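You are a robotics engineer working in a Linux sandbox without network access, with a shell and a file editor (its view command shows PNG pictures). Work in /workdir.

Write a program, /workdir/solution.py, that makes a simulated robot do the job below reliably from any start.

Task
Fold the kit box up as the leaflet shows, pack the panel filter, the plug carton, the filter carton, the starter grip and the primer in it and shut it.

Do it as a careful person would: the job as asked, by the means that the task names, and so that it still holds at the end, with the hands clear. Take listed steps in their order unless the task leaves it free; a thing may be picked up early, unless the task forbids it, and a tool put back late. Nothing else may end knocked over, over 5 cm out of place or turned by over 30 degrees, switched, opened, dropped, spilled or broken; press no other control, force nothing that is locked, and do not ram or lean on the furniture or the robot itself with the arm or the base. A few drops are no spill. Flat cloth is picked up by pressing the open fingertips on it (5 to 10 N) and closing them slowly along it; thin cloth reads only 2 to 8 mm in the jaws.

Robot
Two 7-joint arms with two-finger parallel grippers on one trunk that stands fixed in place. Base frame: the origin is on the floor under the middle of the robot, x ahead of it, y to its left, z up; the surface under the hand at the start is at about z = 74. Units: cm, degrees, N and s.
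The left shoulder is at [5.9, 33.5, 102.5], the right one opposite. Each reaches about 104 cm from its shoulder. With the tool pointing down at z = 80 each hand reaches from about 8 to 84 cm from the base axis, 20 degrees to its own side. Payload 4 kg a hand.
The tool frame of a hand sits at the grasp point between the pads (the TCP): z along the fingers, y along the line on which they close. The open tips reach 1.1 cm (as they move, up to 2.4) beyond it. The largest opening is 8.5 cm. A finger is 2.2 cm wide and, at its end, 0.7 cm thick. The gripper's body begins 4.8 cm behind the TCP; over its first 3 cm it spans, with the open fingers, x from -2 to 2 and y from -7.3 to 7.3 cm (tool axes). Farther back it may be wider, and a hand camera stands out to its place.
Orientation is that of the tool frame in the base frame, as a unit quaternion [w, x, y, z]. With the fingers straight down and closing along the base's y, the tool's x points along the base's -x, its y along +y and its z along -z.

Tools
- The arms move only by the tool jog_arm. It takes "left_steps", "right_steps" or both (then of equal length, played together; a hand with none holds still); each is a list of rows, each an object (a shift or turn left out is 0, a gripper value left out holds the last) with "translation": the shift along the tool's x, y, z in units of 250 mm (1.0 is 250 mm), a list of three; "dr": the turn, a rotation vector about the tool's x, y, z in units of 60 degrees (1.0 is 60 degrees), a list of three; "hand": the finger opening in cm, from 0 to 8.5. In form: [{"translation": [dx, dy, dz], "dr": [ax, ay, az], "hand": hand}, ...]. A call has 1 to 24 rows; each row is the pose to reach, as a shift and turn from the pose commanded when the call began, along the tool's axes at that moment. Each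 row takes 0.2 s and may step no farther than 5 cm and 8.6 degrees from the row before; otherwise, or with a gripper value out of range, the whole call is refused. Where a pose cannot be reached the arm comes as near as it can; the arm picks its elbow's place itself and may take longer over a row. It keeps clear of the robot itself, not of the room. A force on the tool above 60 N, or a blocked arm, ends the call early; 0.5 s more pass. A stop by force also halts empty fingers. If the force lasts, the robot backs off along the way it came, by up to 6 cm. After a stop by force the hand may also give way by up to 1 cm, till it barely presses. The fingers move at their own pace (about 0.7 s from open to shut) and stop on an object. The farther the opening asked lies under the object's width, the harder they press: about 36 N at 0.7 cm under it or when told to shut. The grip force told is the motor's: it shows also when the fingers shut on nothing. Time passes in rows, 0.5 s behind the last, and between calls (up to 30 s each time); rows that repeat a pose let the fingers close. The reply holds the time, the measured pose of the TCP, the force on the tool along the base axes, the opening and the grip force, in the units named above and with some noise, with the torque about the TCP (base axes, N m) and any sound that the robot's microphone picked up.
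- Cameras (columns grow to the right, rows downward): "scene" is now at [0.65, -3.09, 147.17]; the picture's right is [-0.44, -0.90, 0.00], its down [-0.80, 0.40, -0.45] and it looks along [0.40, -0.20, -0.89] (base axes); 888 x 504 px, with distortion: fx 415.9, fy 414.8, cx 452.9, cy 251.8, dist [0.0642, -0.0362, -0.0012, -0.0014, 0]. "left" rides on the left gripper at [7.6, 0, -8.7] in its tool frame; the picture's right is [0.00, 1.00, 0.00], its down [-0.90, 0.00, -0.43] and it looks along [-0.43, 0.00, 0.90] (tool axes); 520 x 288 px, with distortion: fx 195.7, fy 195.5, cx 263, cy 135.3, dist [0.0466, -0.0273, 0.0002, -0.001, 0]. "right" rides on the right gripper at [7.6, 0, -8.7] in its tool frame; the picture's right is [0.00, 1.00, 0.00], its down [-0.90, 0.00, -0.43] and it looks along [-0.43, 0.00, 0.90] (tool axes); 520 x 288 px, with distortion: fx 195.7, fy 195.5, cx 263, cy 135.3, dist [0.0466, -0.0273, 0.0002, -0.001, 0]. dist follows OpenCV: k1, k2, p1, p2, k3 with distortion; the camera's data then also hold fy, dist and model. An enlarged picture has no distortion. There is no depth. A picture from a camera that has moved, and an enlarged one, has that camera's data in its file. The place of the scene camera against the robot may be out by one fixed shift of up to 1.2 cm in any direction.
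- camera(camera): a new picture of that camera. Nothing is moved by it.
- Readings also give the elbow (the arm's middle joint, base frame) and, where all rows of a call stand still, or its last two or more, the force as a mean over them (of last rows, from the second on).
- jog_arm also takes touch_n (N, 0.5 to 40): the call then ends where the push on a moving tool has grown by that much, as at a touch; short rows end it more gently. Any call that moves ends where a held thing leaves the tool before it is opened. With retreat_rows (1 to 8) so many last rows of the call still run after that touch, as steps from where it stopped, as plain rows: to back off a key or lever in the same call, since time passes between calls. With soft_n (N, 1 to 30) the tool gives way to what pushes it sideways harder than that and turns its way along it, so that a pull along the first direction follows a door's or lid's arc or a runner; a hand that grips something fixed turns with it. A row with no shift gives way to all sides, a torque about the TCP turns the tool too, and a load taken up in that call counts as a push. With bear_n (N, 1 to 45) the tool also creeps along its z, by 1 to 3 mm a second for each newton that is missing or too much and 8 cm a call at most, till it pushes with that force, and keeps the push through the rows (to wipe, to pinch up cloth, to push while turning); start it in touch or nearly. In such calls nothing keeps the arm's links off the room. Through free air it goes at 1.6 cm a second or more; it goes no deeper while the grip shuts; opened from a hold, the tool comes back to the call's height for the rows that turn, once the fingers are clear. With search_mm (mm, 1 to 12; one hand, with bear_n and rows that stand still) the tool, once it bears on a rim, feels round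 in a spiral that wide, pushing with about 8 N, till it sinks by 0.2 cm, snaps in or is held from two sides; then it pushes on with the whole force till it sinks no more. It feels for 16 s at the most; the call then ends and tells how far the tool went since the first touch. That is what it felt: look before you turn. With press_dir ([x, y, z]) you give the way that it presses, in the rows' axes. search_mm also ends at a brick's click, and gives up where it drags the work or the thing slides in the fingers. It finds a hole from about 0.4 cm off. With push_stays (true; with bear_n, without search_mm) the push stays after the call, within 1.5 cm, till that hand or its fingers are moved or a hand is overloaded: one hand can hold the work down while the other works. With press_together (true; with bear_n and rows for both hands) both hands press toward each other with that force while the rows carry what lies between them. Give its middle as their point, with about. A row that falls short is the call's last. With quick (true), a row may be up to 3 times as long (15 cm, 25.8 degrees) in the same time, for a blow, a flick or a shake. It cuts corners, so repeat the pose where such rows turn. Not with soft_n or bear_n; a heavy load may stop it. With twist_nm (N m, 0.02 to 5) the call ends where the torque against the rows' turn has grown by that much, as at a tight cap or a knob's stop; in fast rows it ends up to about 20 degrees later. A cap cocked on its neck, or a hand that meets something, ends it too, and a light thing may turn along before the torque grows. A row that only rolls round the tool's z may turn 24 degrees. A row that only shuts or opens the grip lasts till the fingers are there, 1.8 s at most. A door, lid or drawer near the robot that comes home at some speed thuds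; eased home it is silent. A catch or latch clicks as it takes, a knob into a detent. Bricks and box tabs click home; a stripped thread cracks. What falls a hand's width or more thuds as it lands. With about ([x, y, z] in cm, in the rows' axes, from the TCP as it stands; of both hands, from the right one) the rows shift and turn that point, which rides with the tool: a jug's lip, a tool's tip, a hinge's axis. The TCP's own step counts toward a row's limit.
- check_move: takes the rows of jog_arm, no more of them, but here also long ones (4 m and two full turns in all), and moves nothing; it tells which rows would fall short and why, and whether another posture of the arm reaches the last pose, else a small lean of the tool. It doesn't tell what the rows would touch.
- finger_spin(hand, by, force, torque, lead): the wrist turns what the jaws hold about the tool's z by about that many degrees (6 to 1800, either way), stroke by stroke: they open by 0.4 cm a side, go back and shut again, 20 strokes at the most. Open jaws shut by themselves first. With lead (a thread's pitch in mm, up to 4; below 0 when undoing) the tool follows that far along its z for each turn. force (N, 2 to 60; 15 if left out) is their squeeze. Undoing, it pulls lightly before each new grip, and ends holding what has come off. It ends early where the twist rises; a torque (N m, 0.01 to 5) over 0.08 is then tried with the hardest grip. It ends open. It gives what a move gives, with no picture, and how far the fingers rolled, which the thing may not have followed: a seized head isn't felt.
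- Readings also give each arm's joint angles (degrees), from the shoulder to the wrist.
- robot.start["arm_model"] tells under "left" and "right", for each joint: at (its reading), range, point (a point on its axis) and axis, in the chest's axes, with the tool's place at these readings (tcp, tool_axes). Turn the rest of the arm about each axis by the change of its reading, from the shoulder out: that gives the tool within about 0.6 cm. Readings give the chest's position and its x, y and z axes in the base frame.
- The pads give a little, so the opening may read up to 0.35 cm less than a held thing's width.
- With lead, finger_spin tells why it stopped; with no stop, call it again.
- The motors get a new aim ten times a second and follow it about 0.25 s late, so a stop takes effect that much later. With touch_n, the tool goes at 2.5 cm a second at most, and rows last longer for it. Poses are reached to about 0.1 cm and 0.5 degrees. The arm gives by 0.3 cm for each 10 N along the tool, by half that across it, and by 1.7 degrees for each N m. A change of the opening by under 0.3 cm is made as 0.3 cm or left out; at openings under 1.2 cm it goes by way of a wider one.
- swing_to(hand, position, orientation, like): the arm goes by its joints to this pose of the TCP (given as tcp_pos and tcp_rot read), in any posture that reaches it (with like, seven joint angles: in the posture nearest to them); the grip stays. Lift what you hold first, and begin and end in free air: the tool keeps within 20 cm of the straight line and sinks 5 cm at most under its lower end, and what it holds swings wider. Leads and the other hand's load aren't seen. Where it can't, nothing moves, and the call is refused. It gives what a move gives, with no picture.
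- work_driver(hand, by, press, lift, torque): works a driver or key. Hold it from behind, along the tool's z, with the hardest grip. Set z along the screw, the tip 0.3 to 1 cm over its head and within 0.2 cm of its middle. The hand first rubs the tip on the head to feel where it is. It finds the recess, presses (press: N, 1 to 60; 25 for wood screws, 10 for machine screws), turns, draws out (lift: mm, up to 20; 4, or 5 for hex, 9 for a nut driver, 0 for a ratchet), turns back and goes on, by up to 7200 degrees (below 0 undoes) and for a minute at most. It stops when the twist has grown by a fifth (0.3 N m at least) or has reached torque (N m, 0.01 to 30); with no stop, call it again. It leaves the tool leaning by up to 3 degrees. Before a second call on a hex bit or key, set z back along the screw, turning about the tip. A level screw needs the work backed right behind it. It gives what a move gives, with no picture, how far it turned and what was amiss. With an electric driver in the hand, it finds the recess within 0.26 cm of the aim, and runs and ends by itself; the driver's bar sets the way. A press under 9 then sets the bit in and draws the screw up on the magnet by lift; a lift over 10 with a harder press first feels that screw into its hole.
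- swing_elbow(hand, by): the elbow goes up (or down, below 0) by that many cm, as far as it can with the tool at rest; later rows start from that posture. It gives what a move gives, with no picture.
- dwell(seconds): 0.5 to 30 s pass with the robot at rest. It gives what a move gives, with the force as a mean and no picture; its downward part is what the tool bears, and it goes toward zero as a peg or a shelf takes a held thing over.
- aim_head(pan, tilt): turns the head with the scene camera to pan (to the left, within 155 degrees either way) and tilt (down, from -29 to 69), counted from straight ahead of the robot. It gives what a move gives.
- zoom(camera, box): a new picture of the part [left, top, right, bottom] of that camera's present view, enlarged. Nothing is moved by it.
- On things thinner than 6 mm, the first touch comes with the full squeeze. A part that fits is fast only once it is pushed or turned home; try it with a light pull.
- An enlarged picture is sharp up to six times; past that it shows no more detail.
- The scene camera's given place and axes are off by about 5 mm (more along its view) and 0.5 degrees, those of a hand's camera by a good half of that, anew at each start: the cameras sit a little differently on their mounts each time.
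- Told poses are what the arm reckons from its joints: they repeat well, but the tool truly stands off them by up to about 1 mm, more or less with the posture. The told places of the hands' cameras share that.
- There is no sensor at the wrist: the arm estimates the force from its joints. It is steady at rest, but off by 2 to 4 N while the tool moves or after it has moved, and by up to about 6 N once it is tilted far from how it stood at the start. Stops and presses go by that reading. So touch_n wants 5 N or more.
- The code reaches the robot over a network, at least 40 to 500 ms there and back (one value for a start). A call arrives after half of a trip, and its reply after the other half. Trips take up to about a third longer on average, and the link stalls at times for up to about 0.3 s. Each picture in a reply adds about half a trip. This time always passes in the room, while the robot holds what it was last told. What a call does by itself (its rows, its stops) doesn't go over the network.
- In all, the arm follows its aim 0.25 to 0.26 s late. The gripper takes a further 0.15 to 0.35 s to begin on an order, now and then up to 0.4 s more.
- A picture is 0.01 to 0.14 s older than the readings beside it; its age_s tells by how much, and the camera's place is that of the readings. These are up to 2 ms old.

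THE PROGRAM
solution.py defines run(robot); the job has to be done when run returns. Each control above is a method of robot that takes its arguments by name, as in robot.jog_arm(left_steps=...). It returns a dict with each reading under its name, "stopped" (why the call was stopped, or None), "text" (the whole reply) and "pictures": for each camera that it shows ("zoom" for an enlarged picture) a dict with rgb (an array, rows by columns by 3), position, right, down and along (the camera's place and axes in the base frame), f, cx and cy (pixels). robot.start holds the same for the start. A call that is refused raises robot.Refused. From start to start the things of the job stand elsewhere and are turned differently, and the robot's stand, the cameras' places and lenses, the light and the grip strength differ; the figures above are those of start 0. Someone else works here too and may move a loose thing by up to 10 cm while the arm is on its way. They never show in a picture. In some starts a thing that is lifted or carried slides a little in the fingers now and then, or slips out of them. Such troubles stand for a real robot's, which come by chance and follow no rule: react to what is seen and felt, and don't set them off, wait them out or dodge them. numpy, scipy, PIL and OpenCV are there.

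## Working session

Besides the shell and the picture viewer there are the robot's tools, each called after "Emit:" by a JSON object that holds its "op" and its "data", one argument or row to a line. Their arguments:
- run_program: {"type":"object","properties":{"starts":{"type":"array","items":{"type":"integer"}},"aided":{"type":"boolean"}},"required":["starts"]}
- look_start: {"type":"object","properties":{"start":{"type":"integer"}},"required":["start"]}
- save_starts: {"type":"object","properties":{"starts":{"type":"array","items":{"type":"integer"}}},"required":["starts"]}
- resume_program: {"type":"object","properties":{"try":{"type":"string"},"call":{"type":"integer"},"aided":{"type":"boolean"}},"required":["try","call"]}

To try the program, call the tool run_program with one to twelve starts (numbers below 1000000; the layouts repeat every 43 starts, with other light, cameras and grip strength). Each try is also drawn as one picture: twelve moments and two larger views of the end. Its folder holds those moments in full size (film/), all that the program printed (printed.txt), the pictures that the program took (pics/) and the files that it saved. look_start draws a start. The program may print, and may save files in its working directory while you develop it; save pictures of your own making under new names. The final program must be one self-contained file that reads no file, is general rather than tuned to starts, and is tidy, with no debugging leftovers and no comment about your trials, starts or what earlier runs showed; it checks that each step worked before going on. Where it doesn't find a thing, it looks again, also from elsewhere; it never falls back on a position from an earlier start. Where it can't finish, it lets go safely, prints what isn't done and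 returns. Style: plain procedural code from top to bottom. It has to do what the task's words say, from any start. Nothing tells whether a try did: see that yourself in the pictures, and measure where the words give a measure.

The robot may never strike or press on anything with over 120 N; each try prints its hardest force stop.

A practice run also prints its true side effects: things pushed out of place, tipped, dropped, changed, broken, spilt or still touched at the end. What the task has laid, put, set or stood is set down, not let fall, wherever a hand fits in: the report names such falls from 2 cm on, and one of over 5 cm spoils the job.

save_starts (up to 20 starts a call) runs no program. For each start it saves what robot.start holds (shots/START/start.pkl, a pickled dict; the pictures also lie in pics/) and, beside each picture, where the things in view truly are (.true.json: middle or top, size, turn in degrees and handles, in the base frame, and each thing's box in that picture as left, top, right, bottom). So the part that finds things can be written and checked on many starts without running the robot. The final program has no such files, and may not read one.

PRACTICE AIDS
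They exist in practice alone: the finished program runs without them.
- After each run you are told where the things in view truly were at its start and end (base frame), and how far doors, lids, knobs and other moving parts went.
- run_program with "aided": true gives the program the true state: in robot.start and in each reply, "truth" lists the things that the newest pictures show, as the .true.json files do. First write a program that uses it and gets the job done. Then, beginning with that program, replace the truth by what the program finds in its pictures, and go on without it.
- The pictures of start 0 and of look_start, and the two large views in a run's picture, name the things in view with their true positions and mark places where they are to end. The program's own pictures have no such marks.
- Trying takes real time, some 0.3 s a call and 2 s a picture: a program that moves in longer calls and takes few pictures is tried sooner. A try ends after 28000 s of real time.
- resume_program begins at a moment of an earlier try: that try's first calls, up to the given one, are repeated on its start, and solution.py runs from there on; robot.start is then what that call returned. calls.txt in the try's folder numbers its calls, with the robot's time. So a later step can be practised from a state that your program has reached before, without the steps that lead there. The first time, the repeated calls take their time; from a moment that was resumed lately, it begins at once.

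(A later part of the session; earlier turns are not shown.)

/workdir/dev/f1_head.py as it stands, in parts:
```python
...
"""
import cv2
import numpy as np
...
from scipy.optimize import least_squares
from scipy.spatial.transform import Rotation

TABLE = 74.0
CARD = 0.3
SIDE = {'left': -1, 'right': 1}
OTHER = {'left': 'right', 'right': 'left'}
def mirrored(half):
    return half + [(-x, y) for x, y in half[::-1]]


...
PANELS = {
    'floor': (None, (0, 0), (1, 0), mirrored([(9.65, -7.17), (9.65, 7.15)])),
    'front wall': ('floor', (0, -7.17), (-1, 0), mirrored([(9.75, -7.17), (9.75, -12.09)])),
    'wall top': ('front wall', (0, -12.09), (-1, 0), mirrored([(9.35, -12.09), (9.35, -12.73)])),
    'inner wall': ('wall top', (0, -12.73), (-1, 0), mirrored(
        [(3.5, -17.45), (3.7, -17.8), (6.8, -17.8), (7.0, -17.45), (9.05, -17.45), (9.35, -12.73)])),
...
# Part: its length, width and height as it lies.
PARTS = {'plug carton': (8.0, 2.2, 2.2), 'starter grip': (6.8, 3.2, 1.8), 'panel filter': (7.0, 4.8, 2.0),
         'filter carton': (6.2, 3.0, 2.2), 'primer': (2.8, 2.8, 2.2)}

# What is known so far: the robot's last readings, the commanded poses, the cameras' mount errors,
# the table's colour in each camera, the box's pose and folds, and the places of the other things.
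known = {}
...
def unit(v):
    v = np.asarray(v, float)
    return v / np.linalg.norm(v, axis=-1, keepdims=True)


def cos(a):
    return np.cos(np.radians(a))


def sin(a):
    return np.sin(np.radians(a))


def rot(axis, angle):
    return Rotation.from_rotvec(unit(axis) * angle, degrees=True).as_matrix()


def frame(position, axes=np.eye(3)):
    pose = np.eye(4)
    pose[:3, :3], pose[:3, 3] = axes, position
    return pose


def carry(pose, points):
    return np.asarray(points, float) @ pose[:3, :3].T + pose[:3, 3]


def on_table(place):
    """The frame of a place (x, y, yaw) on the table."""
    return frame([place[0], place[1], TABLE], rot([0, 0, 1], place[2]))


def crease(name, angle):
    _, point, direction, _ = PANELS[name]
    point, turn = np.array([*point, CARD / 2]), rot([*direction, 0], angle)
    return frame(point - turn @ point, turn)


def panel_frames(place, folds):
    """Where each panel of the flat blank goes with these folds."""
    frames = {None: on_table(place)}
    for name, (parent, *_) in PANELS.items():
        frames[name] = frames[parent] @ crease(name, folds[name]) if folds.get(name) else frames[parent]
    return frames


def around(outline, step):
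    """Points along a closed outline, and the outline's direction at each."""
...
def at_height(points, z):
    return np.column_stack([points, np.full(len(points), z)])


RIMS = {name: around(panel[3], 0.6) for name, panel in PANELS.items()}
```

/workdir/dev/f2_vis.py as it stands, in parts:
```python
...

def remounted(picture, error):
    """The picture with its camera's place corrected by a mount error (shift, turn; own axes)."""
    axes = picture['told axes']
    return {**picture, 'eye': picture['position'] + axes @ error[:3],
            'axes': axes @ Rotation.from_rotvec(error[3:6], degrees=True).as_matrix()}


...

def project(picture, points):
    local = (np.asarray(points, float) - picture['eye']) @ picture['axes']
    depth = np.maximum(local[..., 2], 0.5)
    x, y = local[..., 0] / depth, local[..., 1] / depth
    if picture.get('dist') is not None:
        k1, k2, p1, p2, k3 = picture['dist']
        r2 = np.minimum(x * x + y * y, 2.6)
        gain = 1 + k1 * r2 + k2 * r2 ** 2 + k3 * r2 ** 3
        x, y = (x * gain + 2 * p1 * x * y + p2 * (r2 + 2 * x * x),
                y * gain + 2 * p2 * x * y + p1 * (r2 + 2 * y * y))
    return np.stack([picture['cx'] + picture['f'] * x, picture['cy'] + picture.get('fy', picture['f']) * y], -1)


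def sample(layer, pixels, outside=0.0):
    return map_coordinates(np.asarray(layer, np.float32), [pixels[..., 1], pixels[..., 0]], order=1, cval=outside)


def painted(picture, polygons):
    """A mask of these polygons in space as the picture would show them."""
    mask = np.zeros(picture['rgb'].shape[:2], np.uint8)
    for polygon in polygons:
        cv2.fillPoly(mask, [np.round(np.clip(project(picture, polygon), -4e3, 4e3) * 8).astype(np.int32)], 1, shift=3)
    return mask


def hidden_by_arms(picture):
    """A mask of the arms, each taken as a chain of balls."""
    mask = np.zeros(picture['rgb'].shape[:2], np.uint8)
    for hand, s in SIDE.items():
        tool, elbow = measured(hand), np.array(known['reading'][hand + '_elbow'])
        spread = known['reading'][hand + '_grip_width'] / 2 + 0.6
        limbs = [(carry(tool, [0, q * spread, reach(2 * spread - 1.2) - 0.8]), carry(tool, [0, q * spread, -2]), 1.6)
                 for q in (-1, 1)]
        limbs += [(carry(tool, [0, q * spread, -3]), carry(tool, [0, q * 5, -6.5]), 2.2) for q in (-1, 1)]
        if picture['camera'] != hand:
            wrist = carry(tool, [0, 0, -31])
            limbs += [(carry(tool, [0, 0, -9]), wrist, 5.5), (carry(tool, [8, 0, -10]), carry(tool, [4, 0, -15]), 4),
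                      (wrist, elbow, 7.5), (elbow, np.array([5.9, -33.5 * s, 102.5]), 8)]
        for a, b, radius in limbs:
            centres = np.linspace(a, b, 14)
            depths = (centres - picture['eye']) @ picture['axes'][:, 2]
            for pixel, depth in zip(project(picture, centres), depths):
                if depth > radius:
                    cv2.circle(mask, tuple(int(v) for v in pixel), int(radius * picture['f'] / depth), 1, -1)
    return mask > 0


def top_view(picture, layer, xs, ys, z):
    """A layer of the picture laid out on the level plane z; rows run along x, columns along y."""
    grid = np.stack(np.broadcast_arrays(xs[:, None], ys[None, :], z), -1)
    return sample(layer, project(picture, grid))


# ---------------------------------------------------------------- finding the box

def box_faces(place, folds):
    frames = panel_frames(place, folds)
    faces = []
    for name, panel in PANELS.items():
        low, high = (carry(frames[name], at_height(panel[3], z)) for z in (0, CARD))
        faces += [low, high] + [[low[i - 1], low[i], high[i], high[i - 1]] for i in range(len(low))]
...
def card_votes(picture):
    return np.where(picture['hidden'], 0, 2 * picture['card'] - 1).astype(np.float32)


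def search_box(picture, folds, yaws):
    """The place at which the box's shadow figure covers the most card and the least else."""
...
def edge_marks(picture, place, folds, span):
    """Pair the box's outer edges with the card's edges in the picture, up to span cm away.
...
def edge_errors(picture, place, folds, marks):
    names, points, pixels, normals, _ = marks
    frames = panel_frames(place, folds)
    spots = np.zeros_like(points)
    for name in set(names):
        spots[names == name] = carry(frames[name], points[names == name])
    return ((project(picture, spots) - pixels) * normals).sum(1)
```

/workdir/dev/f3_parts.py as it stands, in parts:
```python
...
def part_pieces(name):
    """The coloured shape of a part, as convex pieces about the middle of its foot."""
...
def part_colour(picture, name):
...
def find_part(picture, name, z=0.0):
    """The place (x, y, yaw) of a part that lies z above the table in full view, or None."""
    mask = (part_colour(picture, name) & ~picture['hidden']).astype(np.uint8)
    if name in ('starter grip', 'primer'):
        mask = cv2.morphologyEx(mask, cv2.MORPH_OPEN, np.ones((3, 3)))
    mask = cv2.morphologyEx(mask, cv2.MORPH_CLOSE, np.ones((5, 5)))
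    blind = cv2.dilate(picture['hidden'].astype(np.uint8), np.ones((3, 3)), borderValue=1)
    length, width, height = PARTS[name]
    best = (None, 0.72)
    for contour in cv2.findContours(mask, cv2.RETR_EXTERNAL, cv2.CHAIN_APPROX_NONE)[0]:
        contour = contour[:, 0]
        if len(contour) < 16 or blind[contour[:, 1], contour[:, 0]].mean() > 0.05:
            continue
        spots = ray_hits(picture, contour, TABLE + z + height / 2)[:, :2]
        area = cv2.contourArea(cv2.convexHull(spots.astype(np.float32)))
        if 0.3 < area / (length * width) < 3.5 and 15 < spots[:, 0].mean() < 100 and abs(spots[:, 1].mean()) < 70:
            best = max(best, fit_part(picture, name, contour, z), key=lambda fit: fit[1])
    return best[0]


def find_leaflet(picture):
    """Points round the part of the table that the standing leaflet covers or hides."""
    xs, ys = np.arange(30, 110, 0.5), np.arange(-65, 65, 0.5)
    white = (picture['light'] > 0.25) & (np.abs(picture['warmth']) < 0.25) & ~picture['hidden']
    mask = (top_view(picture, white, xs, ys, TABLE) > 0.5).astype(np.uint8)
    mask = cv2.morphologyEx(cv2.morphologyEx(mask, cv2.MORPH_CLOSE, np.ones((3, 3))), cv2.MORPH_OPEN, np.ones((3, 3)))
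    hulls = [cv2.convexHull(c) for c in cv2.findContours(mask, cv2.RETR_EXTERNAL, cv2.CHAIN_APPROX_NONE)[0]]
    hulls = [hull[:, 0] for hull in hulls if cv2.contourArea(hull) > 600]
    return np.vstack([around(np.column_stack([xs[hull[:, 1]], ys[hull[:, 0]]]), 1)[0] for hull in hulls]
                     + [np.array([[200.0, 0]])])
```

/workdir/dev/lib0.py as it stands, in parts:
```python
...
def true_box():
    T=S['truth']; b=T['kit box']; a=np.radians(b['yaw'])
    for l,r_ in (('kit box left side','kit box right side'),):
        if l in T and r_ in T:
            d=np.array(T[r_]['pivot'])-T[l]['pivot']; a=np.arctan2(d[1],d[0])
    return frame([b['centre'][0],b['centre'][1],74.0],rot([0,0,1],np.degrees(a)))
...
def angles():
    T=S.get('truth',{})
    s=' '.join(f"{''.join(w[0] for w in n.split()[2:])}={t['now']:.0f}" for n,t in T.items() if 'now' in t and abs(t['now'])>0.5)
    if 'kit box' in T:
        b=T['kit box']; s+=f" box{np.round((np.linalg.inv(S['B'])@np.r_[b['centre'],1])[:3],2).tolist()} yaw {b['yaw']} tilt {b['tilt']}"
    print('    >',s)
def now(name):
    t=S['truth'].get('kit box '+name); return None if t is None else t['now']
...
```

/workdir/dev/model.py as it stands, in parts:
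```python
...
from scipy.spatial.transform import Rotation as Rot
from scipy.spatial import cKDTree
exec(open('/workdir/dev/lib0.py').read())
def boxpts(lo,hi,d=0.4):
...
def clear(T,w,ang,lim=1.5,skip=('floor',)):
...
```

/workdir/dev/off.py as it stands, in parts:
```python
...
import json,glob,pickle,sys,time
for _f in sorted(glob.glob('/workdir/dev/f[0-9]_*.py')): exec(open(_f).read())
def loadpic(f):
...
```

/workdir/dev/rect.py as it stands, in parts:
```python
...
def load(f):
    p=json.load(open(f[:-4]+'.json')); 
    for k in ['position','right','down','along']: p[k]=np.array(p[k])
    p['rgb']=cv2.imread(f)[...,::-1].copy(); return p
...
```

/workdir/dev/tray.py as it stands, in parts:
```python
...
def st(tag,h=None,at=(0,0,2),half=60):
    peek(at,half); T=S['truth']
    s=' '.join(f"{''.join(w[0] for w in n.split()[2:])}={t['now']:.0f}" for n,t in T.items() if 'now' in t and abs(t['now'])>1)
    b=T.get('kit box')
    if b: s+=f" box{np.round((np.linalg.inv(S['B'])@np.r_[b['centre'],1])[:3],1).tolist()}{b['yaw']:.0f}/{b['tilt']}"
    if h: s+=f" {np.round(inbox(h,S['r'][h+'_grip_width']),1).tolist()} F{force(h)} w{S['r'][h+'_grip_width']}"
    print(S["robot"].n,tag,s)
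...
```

```bash
cd /workdir; head -4 runs/030_start6/printed.txt | cut -c1-200; grep -v TXT runs/029_start6/printed.txt | head -5 | cut -c1-200; grep -v TXT runs/033_start6/printed.txt | cut -c1-170 | head -8
python - <<'E'
s=open('/workdir/dev/f2_vis.py').read()
a=s.index('def hidden_by_arms'); b=s.index('def top_view')
s=s[:a]+'''def hidden_by_arms(picture):
    """A mask of the arms, each taken as a chain of balls."""
    mask = np.zeros(picture['rgb'].shape[:2], np.uint8)
    for hand in SIDE:
        tool, elbow = measured(hand), known['reading'][hand + '_elbow']
        balls = finger_balls(opening(hand))
        if picture['camera'] != hand:
            arm = np.vstack([balls_along(carry(tool, [0, 0, -31]), elbow, 7), balls_along(elbow, shoulder(hand), 7)])
            balls = np.vstack([balls, HAND_BALLS, np.column_stack([carry(np.linalg.inv(tool), arm[:, :3]), arm[:, 3]])])
        centres = carry(tool, balls[:, :3])
        depths = (centres - picture['eye']) @ picture['axes'][:, 2]
        for pixel, depth, radius in zip(project(picture, centres), depths, balls[:, 3] * 1.1 + 0.3):
            if depth > radius:
                cv2.circle(mask, tuple(int(v) for v in pixel), int(radius * picture['f'] / depth), 1, -1)
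    return mask > 0


def look(camera):
    reply = note(known['robot'].camera(camera=camera))
    known['views'][camera] = {key: value for key, value in reply['pictures'][camera].items() if key != 'rgb'}
    return prepared(reply['pictures'][camera], camera)


def look_closer(points):
    """An enlarged picture from the scene camera that holds these points."""
    view = known['views']['scene']
    pixels = project(placed(view, known['mounts']['scene']), points)
    middle = (pixels.max(0) + pixels.min(0)) / 2
    half = max(np.ptp(pixels[:, 0]) / 1.76, np.ptp(pixels[:, 1])) / 2 * np.array([1.76, 1])
    low, high = np.maximum(middle - half, 0), np.minimum(middle + half, known['scene size'])
    reply = note(known['robot'].zoom(camera='scene', box=[int(v) for v in (*low, *high)]))
    return prepared(reply['pictures']['zoom'], 'scene')


'''+s[b:]
a=s.index('def remounted'); b=s.index('def project')
s=s[:a]+'''def placed(picture, error):
    """The picture with its camera's place corrected by a mount error (shift and turn, own axes)."""
    axes = unit([picture['right'], picture['down'], picture['along']]).T
    return {**picture, 'eye': picture['position'] + axes @ error[:3],
            'axes': axes @ Rotation.from_rotvec(error[3:6], degrees=True).as_matrix()}


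def prepared(picture, camera):
    """Add the camera's corrected place, what the arms hide, and the colours against the table's."""
    picture = {**placed(picture, known['mounts'][camera]), 'camera': camera}
    picture['hidden'] = hidden_by_arms(picture)
    logs = np.log(cv2.GaussianBlur(picture['rgb'].astype(np.float32), (0, 0), 0.7) + 4)
    if camera not in known['greys']:
        bench = at_height(around([(35, -45), (85, -45), (85, 45), (35, 45)], 2)[0], TABLE)
        seen = logs[(painted(picture, [bench]) > 0) & ~picture['hidden']]
        warmth = seen[:, 0] - seen[:, 2]
        known['greys'][camera] = np.median(seen[warmth < np.percentile(warmth, 15) + 0.2], 0)
    logs = logs - known['greys'][camera]
    picture['warmth'] = logs[..., 0] - logs[..., 2]
    picture['green'] = logs[..., 1] - (logs[..., 0] + logs[..., 2]) / 2
    picture['light'] = logs.mean(-1)
    picture['card'] = np.clip((picture['warmth'] - 0.08) / 0.24, 0, 1) * (picture['warmth'] < 0.8)
    return picture


'''+s[b:]
s+='''

def calibrate(pictures, place):
    """Fit the flat blank's place and the three cameras' mount errors to all these pictures at once."""
    cameras = list(known['mounts'])
    doubts = np.array([[0.8 if camera == 'scene' else 0.3] * 3 + [0.5 if camera == 'scene' else 0.3] * 3 + [1]
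                       for camera in cameras])

    def corrected(values):
        errors = dict(zip(cameras, values[3:].reshape(doubts.shape)))
        return [(placed(p, errors[p['camera']]), errors[p['camera']][6]) for p in pictures]

    def misfit(values):
        return np.concatenate([edge_errors(p, values[:3], {}, m) + blur for (p, blur), m in zip(corrected(values), marks)]
                              + [values[3:] / doubts.ravel()])

    values = np.r_[place, np.zeros(doubts.size)]
    for span in (2, 1, 0.5, 0.4):
        marks = [edge_marks(p, values[:3], {}, span) for p, _ in corrected(values)]
        values = least_squares(misfit, values, loss='soft_l1').x
    if min(m[4] for m in marks) < 0.7 or np.median(np.abs(misfit(values))) > 0.6:
        raise RuntimeError('the pictures of the blank do not agree')
    known['box'] = values[:3]
    known['mounts'] = dict(zip(cameras, values[3:].reshape(doubts.shape)[:, :6]))


def fit_box(picture, place, folds):
    """Refine the box's place; the folds that are not flat may give a little. Also tells how well it fits."""
    loose = [name for name, angle in folds.items() if angle]
    start = values = np.r_[place, [folds[name] for name in loose]]
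    doubts = np.r_[1, 1, 4, np.full(len(loose), 1.5)]

    def bent(values):
        return {**folds, **dict(zip(loose, values[3:]))}

    def misfit(values):
        return np.append(edge_errors(picture, values[:3], bent(values), marks), (values - start) / doubts)

    for span in (1.5, 0.8, 0.4):
        marks = edge_marks(picture, values[:3], bent(values), span)
        values = least_squares(misfit, values, loss='soft_l1', x_scale=doubts, max_nfev=8).x
    return values[:3], marks[4] * min(1, len(marks[0]) / 40)


def fold_angle(picture, name, angles):
    """The one of these angles at which a panel best explains the card's outline and its dark cut edges."""
    scale = picture['f'] / np.linalg.norm(on_table(known['box'])[:3, 3] - picture['eye'])
    size = 2 * round(0.35 * scale) + 1
    cuts = cv2.morphologyEx(picture['light'].astype(np.float32), cv2.MORPH_BLACKHAT, np.ones((size, size)))
    cuts = cv2.GaussianBlur(np.minimum(cuts, 0.5) * ~picture['hidden'] * (picture['card'] > 0.5), (0, 0), 0.1 * scale)
    votes = card_votes(picture)
    scores = []
    for angle in angles:
        folds = {**known['folds'], name: angle}
        rim = carry(panel_frames(known['box'], folds)[name], at_height(RIMS[name][0], CARD / 2))
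        scores.append((votes * painted(picture, box_faces(known['box'], folds))).sum() / scale ** 2
                      + 2 * sample(cuts, project(picture, rim)).sum())
    return float(angles[int(np.argmax(scores))])


def box_points(margin=0.0):
    """Points on all the box's edges, or on the table round them."""
    frames = panel_frames(known['box'], known['folds'])
    points = np.vstack([carry(frames[name], at_height(rim, CARD / 2)) for name, (rim, _) in RIMS.items()])
    return np.vstack([points + [dx * margin, dy * margin, 0] for dx, dy in ((1, 1), (1, -1), (-1, 1), (-1, -1))])


def locate_box():
    """Measure where the box is now. Gives the picture."""
    picture = look_closer(box_points(4))
    place, fit = fit_box(picture, known['box'], known['folds'])
    if fit < 0.5:
        known['box'] = search_box(look('scene'), known['folds'], known['box'][2] + np.arange(-45, 46, 3))
        picture = look_closer(box_points(4))
        place, fit = fit_box(picture, known['box'], known['folds'])
    if fit < 0.4:
        raise RuntimeError('the box is not seen as it should be')
    known['box'] = place
    return picture


def measure_fold(name, low, high):
    """Look how far a panel stands now, and remember it."""
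    picture = locate_box()
    known['folds'][name] = fold_angle(picture, name, np.arange(low, high + 1, 2))
    return known['folds'][name]
'''
s=s.replace("""def panel_frames""","""def panel_frames""")
open('/workdir/dev/f2_vis.py','w').write(s)
s=open('/workdir/dev/f1_head.py').read()
s=s.replace("""    \"\"\"Where each panel of the flat blank goes with these folds.\"\"\"
    frames = {None: on_table(place)}
""","""    \"\"\"Where each panel of the flat blank goes; with 'tipped' the tray is raised instead of the lid.\"\"\"
    frames = {None: on_table(place)}
    if folds.get('tipped'):
        frames[None] = frames[None] @ crease('back wall', -folds['back wall'])
""")
s+='''

def balls_along(a, b, radius):
    centres = np.linspace(a, b, 2 + int(2 * np.linalg.norm(np.subtract(a, b)) / radius))
    return at_height(centres, radius)


def reach(width):
    """How far the fingertips stand beyond the TCP at this opening."""
    return np.sqrt(5.715 ** 2 - (width / 2 - 0.5) ** 2) - 3.315


def finger_balls(width):
    """Balls (x, y, z, radius; tool frame) that stand for the fingers and their links."""
    h, end = width / 2, reach(width)
    chains = [((h + 0.65, end - 0.6), (h + 0.65, end - 4.2), 0.5, 0.65),
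              ((h + 0.8, end - 4.5), (h + 2.5, end - 5.2), 1.1, 0.7), ((h + 2.3, end - 5.3), (4.9, -6.8), 0.5, 1.2)]
    return np.vstack([balls_along((p * x, q * a[0], a[1]), (p * x, q * b[0], b[1]), radius)
                      for a, b, x, radius in chains for p in (-1, 1) for q in (-1, 1)])


HAND_BALLS = np.vstack([balls_along((0, -2, -7), (0, 2, -7), 2.3), balls_along((0, 0, -11.5), (0, 0, -31), 4.6),
                        balls_along((7.8, 0, -10.2), (5, 0, -13), 2.5), balls_along((5, -2.5, -16), (5, 2.5, -16), 2.7)])


def shoulder(hand):
    return np.array([5.9, -33.5 * SIDE[hand], 102.5])
'''
open('/workdir/dev/f1_head.py','w').write(s)
s=open('/workdir/dev/f3_parts.py').read()
s=s.replace("""    mask = cv2.morphologyEx(mask, cv2.MORPH_CLOSE, np.ones((5, 5)))
""","""    mask = cv2.morphologyEx(mask, cv2.MORPH_CLOSE, np.ones((13, 13) if name == 'panel filter' else (5, 5)))
""")
a=s.index('def find_leaflet')
s=s[:a]+'''def find_leaflet(picture):
    """Points on the standing leaflet, raised from the line on which its white face meets the table."""
    xs, ys = np.arange(30, 110, 0.5), np.arange(-65, 65, 0.5)
    white = (picture['light'] > 0.25) & (np.abs(picture['warmth']) < 0.25) & ~picture['hidden']
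    mask = (top_view(picture, white, xs, ys, TABLE) > 0.5).astype(np.uint8)
    mask = cv2.morphologyEx(cv2.morphologyEx(mask, cv2.MORPH_CLOSE, np.ones((3, 3))), cv2.MORPH_OPEN, np.ones((3, 3)))
    points = [np.array([[200.0, 0, TABLE]])]
    for contour in cv2.findContours(mask, cv2.RETR_EXTERNAL, cv2.CHAIN_APPROX_NONE)[0]:
        hull = cv2.approxPolyDP(cv2.convexHull(contour), 2, True)[:, 0]
        if cv2.contourArea(hull) < 600:
            continue
        corners = np.column_stack([xs[hull[:, 1]], ys[hull[:, 0]]])
        for a, b in zip(corners, np.roll(corners, -1, 0)):
            inward = unit((b - a)[::-1] * [1, -1])
            inward *= np.sign(inward @ (corners.mean(0) - a))
            if inward[0] > 0.7 and np.linalg.norm(b - a) > 10:
                points += [at_height(np.linspace(a, b, 25) + depth * inward, TABLE + min(29, 4.3 * depth, 2.3 * (20 - depth)))
                           for depth in np.r_[0:7:0.4, 7:20:0.8]]
    return np.vstack(points)


def find_table_edge(picture):
    """How far ahead the table begins: the farthest step up in brightness in front of the work."""
    xs = np.arange(15, 42, 0.25)
    table = np.where(picture['card'] > 0.3, 0, picture['light'])
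    light = np.median(top_view(picture, table, xs, np.arange(-35.0, 35), TABLE), 1)
    steps = np.flatnonzero(light[3:] - light[:-3] > 0.25)
    return xs[steps.max() + 1] if len(steps) else xs[0]
'''
open('/workdir/dev/f3_parts.py','w').write(s)
E
cat > dev/f4_move.py <<'E'


# ---------------------------------------------------------------- moving the hands

def note(reply):
    if 'left_tcp_pos' in reply:
        known['reading'] = reply
        known['clicks'] += sum(line.count('click') for line in reply['text'].splitlines() if line.startswith('heard'))
    return reply


def measured(hand):
    w, x, y, z = known['reading'][hand + '_tcp_rot']
    return frame(known['reading'][hand + '_tcp_pos'], Rotation.from_quat([x, y, z, w]).as_matrix())


def opening(hand):
    return float(np.clip(known['reading'][hand + '_grip_width'], 0, 8.5))


def force(hand):
    """The force on a hand, along the box's axes."""
    return on_table(known['box'])[:3, :3].T @ known['reading'][hand + '_contact_force']


def fingertip(hand):
    """Where the middle between a hand's fingertips is, in the box frame."""
    return carry(np.linalg.inv(on_table(known['box'])) @ measured(hand), [0, 0, reach(opening(hand))])


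def lean(right=0.0, back=0.0, camera=(0, 1, 0)):
    """Tool axes that point down and by these angles towards +X and +Y, with the camera on the given side."""
    z = unit([sin(right) / cos(right), sin(back) / cos(back), -1])
    x = unit(camera - z * (z @ camera))
    return np.column_stack([x, np.cross(z, x), z])


def tip(point, axes, width=0.0, place=None):
    """The TCP's pose that puts the fingertips at a point of the box frame (or of another place's frame)."""
    return on_table(known['box'] if place is None else place) @ frame(point - axes[:, 2] * reach(width), axes)


def rows_between(starts, goals, step, turn):
    """Poses from the starts to the goals, equally many for each hand and none too far from the last."""
    shifts = {hand: goals[hand][:3, 3] - starts[hand][:3, 3] for hand in goals}
    turns = {hand: Rotation.from_matrix(starts[hand][:3, :3].T @ goals[hand][:3, :3]).as_rotvec() for hand in goals}
    count = max(int(np.ceil(max(np.linalg.norm(shifts[hand]) / step, np.degrees(np.linalg.norm(turns[hand])) / turn,
                                0.5) - 1e-6)) for hand in goals)
    return [{hand: frame(starts[hand][:3, 3] + shifts[hand] * t,
                         starts[hand][:3, :3] @ Rotation.from_rotvec(turns[hand] * t).as_matrix()) for hand in goals}
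            for t in np.arange(1, count + 1) / count]


def jog_row(start, pose, width):
    change = np.linalg.inv(start) @ pose
    row = {'translation': (change[:3, 3] / 25).tolist(),
           'dr': (Rotation.from_matrix(change[:3, :3]).as_rotvec(degrees=True) / 60).tolist()}
    return row if width is None else {**row, 'hand': float(width)}


def move_both(paths, step=3.0, turn=8.0, hold=0, **options):
    """Move hands along their paths: lists of poses or of (pose, opening). Tells whether a touch ended it."""
    aims = known['aims']
    rows, last = [], dict(aims)
    for i in range(max(len(path) for path in paths.values())):
        stops = {hand: path[min(i, len(path) - 1)] for hand, path in paths.items()}
        stops = {hand: stop if isinstance(stop, tuple) else (stop, None) for hand, stop in stops.items()}
        goals = {hand: stop[0] for hand, stop in stops.items()}
        rows += [{hand: (row[hand], stops[hand][1]) for hand in row} for row in rows_between(last, goals, step, turn)]
        last = goals
    rows += rows[-1:] * hold
    for first in range(0, len(rows), 24):
        batch = rows[first:first + 24]
        steps = {hand + '_steps': [jog_row(aims[hand], *row[hand]) for row in batch] for hand in paths}
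        reply = note(known['robot'].jog_arm(**steps, **options))
        aims.update({hand: batch[-1][hand][0] for hand in paths})
        if reply['stopped'] or 'out of reach' in reply['text']:
            aims.update({hand: measured(hand) for hand in SIDE})
            if 'left the tool' in reply['text'] or (reply['stopped'] and 'touch_n' in options):
                return True
            raise RuntimeError(reply['stopped'] or 'a pose is out of reach')
    return False


def move(hand, path, **options):
    return move_both({hand: path}, **options)


def grip(hand, width, hold=1):
    move(hand, [(known['aims'][hand], width)], hold=hold)


def heading(hand, axes):
    """The camera's side in the base frame: 0 towards the robot, 90 inward, 180 away, 270 outward."""
    x = axes[:, 0] - axes[2, 0] / (axes[2, 2] - 1) * (axes[:, 2] - [0, 0, 1])
    return (SIDE[hand] * (180 - np.degrees(np.arctan2(x[1], x[0]))) + 35) % 360 - 35


def headed(hand, angle, z=(0, 0, -1)):
    """Tool axes along z with the camera at this heading."""
    z = unit(z)
    x = np.array([-cos(angle), SIDE[hand] * sin(angle), 0])
    x = x - (x @ z) / (1 - z[2]) * (z - [0, 0, 1])
    return np.column_stack([x, np.cross(z, x), z])


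def flight(hand, goal, height):
    """A path up to a height above the table, across without winding the wrist up, and down to the goal."""
    start = known['aims'][hand]
    ends = [np.array([*pose[:2, 3], max(pose[2, 3], TABLE + height + 2)]) for pose in (start, goal)]
    headings = [heading(hand, pose[:3, :3]) for pose in (start, goal)]
    count = 1 + int(abs(headings[1] - headings[0]) / 45)
    across = [frame(ends[0] + t * (ends[1] - ends[0]), headed(hand, headings[0] + t * (headings[1] - headings[0]),
                                                            (1 - t) * start[:3, 2] + t * goal[:3, 2]))
              for t in np.arange(count + 1) / count]
    return across + [goal]


def clear_height():
    """A height at which the fingertips pass over the box, keeping in front of a raised lid."""
    return 17 if known['folds'].get('tipped') else 11


def travel(hand, goal, width=None, height=None, hold=0):
    path = flight(hand, goal, height or clear_height())
    move(hand, path[:1] + [(pose, width) for pose in path[1:]], step=4.5, hold=hold)


def beside_box(hand):
    axes = headed(hand, np.clip(heading(hand, known['aims'][hand][:3, :3]), 90, 250))
    return frame(carry(on_table(known['box']), [SIDE[hand] * 24, -6, clear_height() + 7]), axes)


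def beside_table(hand):
    axes = headed(hand, np.clip(heading(hand, known['aims'][hand][:3, :3]), 0, 180))
    return frame([33, -48 * SIDE[hand], TABLE + 26], axes)


def park(*hands, where=beside_box):
    """Lift these hands off the work and take them out of the way and out of the picture."""
    move_both({hand: flight(hand, where(hand), clear_height()) for hand in hands}, step=4.5)
    for hand in hands:
        known['holding'].pop(hand, None)


def lower(hand, goal):
    """Go down the last stretch to a pose that should be free; stop and rise again if it is not."""
    start = known['aims'][hand]
    if move(hand, [goal], step=0.5, hold=1, touch_n=9):
        move(hand, [start])
        raise RuntimeError('something is in the way of the %s hand' % hand)
E
```

```text
   TXT 4.20 times; it has an f, cx and cy of its own
187 over lf=91 llw=88 rlw=93 lbe=82 rbe=82 ls=89 rs=89 box[-0.6, -0.4, 0.2]-97/0 [1.1, 25.1, 4.2] F[1.5, 2.9, 4.6] w0.0
189 rest llw=88 lf=46 rlw=93 lbe=82 rbe=82 ls=89 rs=89 box[-0.6, -0.4, 0.2]-97/0 [1.0, 28.4, 8.0] F[0.9, -0.5, -3.1] w0.0
194 45 fw=90 iw=93 wt=86 llw=88 lf=46 bw=38 lbe=85 rs=89 box[-0.1, 2.2, 4.6]-96/38 [2.0, -3.5, 9.8] F[0.2, -10.4, 4.4] w0.0
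err [0.03 0.08 0.22]
182 lift lf=43 llw=88 rlw=93 lbe=82 rbe=82 ls=89 rs=89 box[-0.6, -0.4, 0.2]-97/0 [1.3, 28.4, 2.8] F[0.2, 9.3, 2.1] w0.0
184 up lf=68 llw=88 rlw=93 lbe=82 rbe=82 ls=89 rs=89 box[-0.6, -0.4, 0.2]-97/0 [1.2, 26.8, 3.9] F[0.0, 6.6, 4.1] w0.0
186 over lf=73 llw=88 rlw=93 lbe=82 rbe=82 ls=89 rs=89 box[-0.6, -0.4, 0.2]-97/0 [1.2, 26.5, 4.0] F[1.5, 6.9, 5.8] w0.0
188 rest llw=88 lf=37 rlw=93 lbe=82 rbe=82 ls=89 rs=89 box[-0.6, -0.4, 0.2]-97/0
219 90 lf=46 l=7 wt=84 ls=89 fw=90 iw=95 rlw=93 llw=88 lbe=89 box[0.0, -0.0, 0.2]-96/0 [-0.0, 9.4, 16.4] F[-1.3, 2.8, -3.7] w0.0
221 20 lf=46 l=18 wt=84 ls=89 fw=90 iw=95 rlw=93 llw=88 lbe=90 box[0.1, 0.0, 0.2]-96/0 [0.1, 4.8, 15.7] F[-1.0, 2.5, -3.5] w0.0
223 56 l=54 lf=46 llw=88 wt=84 ls=89 rlw=93 fw=90 iw=95 bw=90 box[0.1, 0.0, 0.1]-96/0 [0.1, 1.4, 10.3] F[0.6, 0.1, 0.4] w0.0
226 rel l=53 lf=46 rlw=93 wt=84 bw=90 llw=88 rbe=90 iw=95 fw=89 box[0.1, -0.1, 0.1]-96/0 [0.1, 1.5, 10.2] F[0.6, 1.3, -0.6] w0.0
231 touch l=62 lf=51 wt=84 rlw=93 lfe=90 bw=90 iw=95 fw=89 llw=88 box[0.1, 0.2, 0.1]-96/0 [-3.9, -7.7, 10.5] F[-0.4, -0.1, -0.4] w0.0
234 brace bw=90 lf=52 lbe=90 rbe=90 l=62 wt=84 lfe=90 iw=95 fw=89 box[0.1, 0.2, 0.1]-97/0 [0.0, 8.6, 2.7] F[-1.8, 1.5, -0.7] w7.07
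236 63,75 bw=90 lf=71 lbe=90 rbe=90 wt=84 l=63 lfe=90 iw=95 fw=89 box[0.1, 0.1, 0.1]-97/0 [-3.9, -7.4, 9.5] F[-0.5, -2.6, 1.6] w0.0
238 64,90 bw=90 lf=82 lbe=90 rbe=90 wt=84 l=64 lfe=90 iw=95 fw=89 box[0.1, 0.1, 0.1]-97/0 [-4.0, -7.1, 9.0] F[-1.2, -3.4, 2.0] w0.0
```

```bash
cd /workdir; python - <<'E'
s=open('dev/f4_move.py').read()
a=s.index('def flight'); b=s.index('def clear_height')
s=s[:a]+'''def flight(hand, goal, height):
    """A path up to a height above the table, across and down to the goal.

    The hand turns the way that does not wind the wrist up, at the end that is farther from the leaflet.
    """
    start = known['aims'][hand]
    ends = np.array([[*pose[:2, 3], max(pose[2, 3], TABLE + height + 2)] for pose in (start, goal)])
    first, last = (heading(hand, pose[:3, :3]) for pose in (start, goal))
    room = cKDTree(known['leaflet']).query(ends)[0]
    turning = [0, 1] if room.min() > 18 else [0.5, 1] if room[0] < room[1] else [0, 0.5]
    count = max(2, int(np.linalg.norm(ends[1] - ends[0]) / 4.4) + 1, int(abs(last - first) / 7.5) + 1)
    path = []
    for t in np.arange(count + 1) / count:
        u = np.interp(t, turning, [0, 1])
        path.append(frame(ends[0] + t * (ends[1] - ends[0]),
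                          headed(hand, first + u * (last - first), (1 - u) * start[:3, 2] + u * goal[:3, 2])))
    return path + [goal]


'''+s[b:]
open('dev/f4_move.py','w').write(s)
s=open('dev/f1_head.py').read()
s=s.replace("from scipy.spatial.transform","from scipy.spatial import cKDTree\nfrom scipy.spatial.transform")
s=s.replace("# What is known so far","""# Part: where it goes in the box (X, Y, direction of its length), in the order of packing.
SLOTS = {'plug carton': (-3.9, 3.6, 0), 'starter grip': (4.4, 3.15, 0), 'panel filter': (-4.6, -1.6, 90),
         'filter carton': (5.3, -2.0, 90), 'primer': (0.8, -1.7, 0)}

# What each stage of the work needs round the box; all but 'front' also count mirrored.
#   spots:  rectangles (X, X, Y, Y) on the table that the fingers need free
#   wrists: wrist positions that both arms (max) or one of them (min) must reach
#   balls:  room (X, Y, Z, radius) that the hands take up, to be kept off the leaflet
#   front:  (Y, least distance from the table's edge, least distance ahead of the robot)
STAGES = {
    'walls': {'spots': [(14, 16.5, -1.2, 1.2), (0, 1.2, -19.4, -17)], 'wrists': [((7, 11, 34.5), max)],
              'balls': [(17, 9, 14, 12), (24, 0, 30, 13)], 'front': (-17.8, 0, 29.7)},
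    'lid': {'spots': [(13, 15.3, 18.8, 21.2), (0, 5.2, 29, 31.4), (0, 12, -10, 7)],
            'wrists': [((14.5, 20, 33.3), max), ((4, 30.5, 33.3), min)],
            'balls': [(13, 22, 12, 12), (20, 20, 30, 8), (24, -6, 26, 12)], 'front': (-7.3, 1, 33)},
    'shutting': {'spots': [(0, 12, -10, 7), (0, 11, 7, 25)], 'wrists': [((14, 26.5, 47), min)],
                 'balls': [(8, 26, 28, 12), (24, -8, 24, 13)], 'front': (-7.3, 4, 36)},
}

# What is known so far""")
open('dev/f1_head.py','w').write(s)
E
cat > dev/f5_pack.py <<'E'


# ---------------------------------------------------------------- handling the parts

def look_for_parts(names):
    """Find these parts with the scene camera, turning the head and then asking the hands' cameras if need be."""
    park(*SIDE, where=beside_table)
    missing = list(names)
    for pan in (0, 30, -30):
        if pan:
            note(known['robot'].aim_head(pan=pan, tilt=60))
        picture = look('scene')
        for name in list(missing):
            place = find_part(picture, name)
            if place is not None:
                known['parts'][name] = place
                missing.remove(name)
        if not missing:
            break
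    if pan:
        note(known['robot'].aim_head(pan=0, tilt=55))
        look('scene')
    for hand, x, y in ((hand, x, y) for hand in SIDE for x, y in ((known['box'][0], known['box'][1] - 7 * SIDE[hand]),
                                                                   (52, -22 * SIDE[hand]))):
        if missing:
            travel(hand, frame([x, y, TABLE + 22], headed(hand, 270)), 8.5, height=20)
            missing = [name for name in missing if name not in spot_parts(hand, missing)]
            park(hand, where=beside_table)
    if missing:
        raise RuntimeError('not found: ' + ', '.join(missing))


def in_box(place):
    """A place on the table, told in the box frame."""
    return np.append(carry(np.linalg.inv(on_table(known['box'])), [*place[:2], TABLE])[:2], place[2] - known['box'][2])


def floor_under(place):
    """How far above the table a thing rests at this place."""
    x, y, _ = in_box(place)
    return CARD if abs(x) < 9.5 and abs(y) < 7 else 0.0


def spot_parts(hand, names):
    """Note the places of those of the parts that this hand's camera shows whole. Gives their names."""
    picture = look(hand)
    seen = []
    for name in names:
        place = find_part(picture, name)
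        if place is not None and floor_under(place):
            place = find_part(picture, name, CARD)
        if place is not None:
            known['parts'][name] = place
            seen.append(name)
    return seen


def part_points(name, place=None):
    """Points on the top and on the sides of a part."""
    place = known['parts'][name] if place is None else place
    length, width, height = PARTS[name]
    outline = around(mirrored([(length / 2, -width / 2), (length / 2, width / 2)]), 0.4)[0]
    if name == 'primer':
        outline = 1.3 * unit(outline)
    points = np.vstack([at_height(outline * size, z) for size, z in ((1, 1), (1, height), (0.5, height))])
    return carry(on_table(place), points + [0, 0, floor_under(place)])


def obstacles(but):
    return cKDTree(np.vstack([box_points(), known['leaflet']]
                             + [part_points(name) for name in known['parts'] if name != but]))


def clearance(things, pose, width):
    balls = np.vstack([finger_balls(width), HAND_BALLS])
    return (things.query(carry(pose, balls[:, :3]), distance_upper_bound=8)[0] - balls[:, 3]).min()


def strain(hand, pose):
    """By how much a pose lies outside what the arm reaches with ease."""
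    wrist = carry(pose, [0, 0, -31])
    distance = np.linalg.norm(wrist - shoulder(hand))
    across = SIDE[hand] * wrist[1] - max(0.0, wrist[0] - 26)
    return max(0.0, distance - 71.5, 25 - distance, across / 2)


def raised(pose, by):
    return frame(pose[:3, 3] + [0, 0, by], pose[:3, :3])


def plan_grasp(name, lengthwise=False):
    """The best way to take a part from above: (hand, pose, its width there, opening), or None if it is hemmed in."""
    place = known['parts'][name]
    things = obstacles(name)
    turns = range(0, 360, 30 if name == 'primer' else 90 if lengthwise else 180)
    shifts = (0,) if name in ('primer', 'starter grip') else (0, 1, -1, 2, -2)
    choices = []
    for turn, shift, pitch, slack in ((t, s, p, k) for t in turns for s in shifts for p in (0, 15, -15) for k in (1.8, 0.8)):
        width = 2.3 if name == 'primer' else PARTS[name][turn % 180 == 0]
        height = floor_under(place) + (0.55 if name == 'primer' else 0.7) + 1.1 * abs(sin(pitch))
        axes = rot([0, 0, 1], turn) @ lean(pitch, 0, (1, 0, 0))
        pose = tip([shift * (turn % 180 == 0), 0, height], axes, width, place)
        wide = min(8.5, width + slack)
        room = min(clearance(things, raised(pose, up), wide) for up in (0, 3, 7))
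        for hand in SIDE:
            side = heading(hand, pose[:3, :3])
            if room > -0.05 and 0 < side < 290:
                cost = (3 * max(0, 0.6 - room) + 0.4 * abs(shift) + abs(pitch) / 12 + (slack < 1) + 0.2 * width
                        + max(0, abs(side - 135) - 90) / 50 + 0.02 * SIDE[hand] * place[1]
                        + 2 * max(strain(hand, pose), strain(hand, raised(pose, 8))))
                choices.append((cost, hand, pose, width, wide))
    return min(choices, key=lambda choice: choice[0])[1:] if choices else None


def in_hand(hand, name, held):
    """Whether the hand's camera shows the part between the fingers."""
    picture = look(hand)
    shape = np.vstack([carry(measured(hand) @ held, piece) for piece in part_pieces(name)])
    mask = np.zeros(picture['light'].shape, np.uint8)
    cv2.fillPoly(mask, [cv2.convexHull(np.round(project(picture, shape)).astype(np.int32))], 1)
    return part_colour(picture, name)[mask > 0].mean() > 0.12 and known['reading'][hand + '_finger_force'] > 3


def pick(name, lengthwise=False):
    """Take a part and lift it a little. Gives the hand and the part's frame in the tool's."""
    hovering = None
    for _ in range(5):
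        plan = plan_grasp(name, lengthwise)
        if plan is None:
            if lengthwise:
                raise RuntimeError('there is no room for the fingers round the ' + name)
            others = [other for other in known['parts'] if other != name]
            gaps = [cKDTree(part_points(other)).query(part_points(name))[0].min() for other in others]
            nearest = others[int(np.argmin(gaps))]
            set_aside(nearest if min(gaps) < 2.5 and nearest not in known['packed'] else name)
            hovering = None
            continue
        hand, pose, width, wide = plan
        above = raised(pose, 8)
        if hovering == hand and np.linalg.norm(known['aims'][hand][:3, 3] - above[:3, 3]) < 2.5:
            break
        if hovering == OTHER[hand] or np.linalg.norm(known['aims'][OTHER[hand]][:2, 3] - pose[:2, 3]) < 30:
            park(OTHER[hand], where=beside_table)
        travel(hand, above, 8.5, height=19 if in_box(known['parts'][name])[1] > 5 else 10, hold=1)
        hovering = hand
        if name not in spot_parts(hand, [other for other in PARTS if other not in known['packed']]):
            look_for_parts([name])
            hovering = None
    else:
        raise RuntimeError('the %s does not stay where it is seen' % name)
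    travel(hand, above, wide, height=7, hold=2)
    move(hand, [raised(pose, 2.6)])
    lower(hand, pose)
    grip(hand, width - 0.25, hold=2)
    place = known['parts'].pop(name)
    yaw = np.degrees(np.arctan2(pose[1, 0], pose[0, 0]))
    held = np.linalg.inv(pose) @ raised(on_table([*place[:2], yaw if name == 'primer' else place[2]]), floor_under(place))
    known['carried'] = (hand, name, held)
    move(hand, [raised(pose, 2.9)], step=1, hold=1)
    if not in_hand(hand, name, held):
        raise RuntimeError('the %s is not in the hand' % name)
    return hand, held


def carry_to(hand, name, held, pose):
    """Carry a part to above this pose: low over the table, round the raised lid and just over the walls."""
    box = on_table(known['box'])
    start = known['aims'][hand]
    x, y, _ = carry(np.linalg.inv(box), start[:3, 3])
    side = np.sign(x) * max(abs(x), 20)
    path = [frame(carry(box, [side, back, 0]), start[:3, :3]) for back in (y, 5)] if y > 8 and floor_under(pose[:3, 3]) else []
    known['aims'][hand] = path[-1] if path else start
    path = [start] + path + flight(hand, pose, 0)[:-1]
    known['aims'][hand] = start
    over = -(start[:3, :3] @ held[:3, 3])[2]
    for i, stop in enumerate(path):
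        outside = np.maximum(np.abs(in_box(stop[:3, 3])[:2]) - [9.8, 7.3], 0)
        walls = 6.1 if known['folds'].get('left side') else 2.9
        path[i] = frame([*stop[:2, 3], TABLE + over + np.interp(np.linalg.norm(outside), [7, 11], [walls, 2.9])], stop[:3, :3])
    if move(hand, path, hold=1) or not in_hand(hand, name, held):
        raise RuntimeError('the %s slipped out of the hand' % name)


def put(hand, name, held, place):
    """Set the held part down at a place (or half a turn round) and take the hand up off it."""
    poses = [raised(on_table(place + [0, 0, turn]), floor_under(place)) @ np.linalg.inv(held) for turn in (0, 180)]
    things = obstacles(name)
    pose = min(poses, key=lambda pose: abs(heading(hand, pose[:3, :3]) - 150) / 100 + strain(hand, pose)
               - 3 * min(0.2, clearance(things, pose, opening(hand) + 0.5)))
    carry_to(hand, name, held, pose)
    move(hand, [raised(pose, 3)], step=1.5, hold=1)
    move(hand, [raised(pose, -0.1)], step=0.4, hold=1, touch_n=7)
    short = measured(hand)[2, 3] - pose[2, 3]
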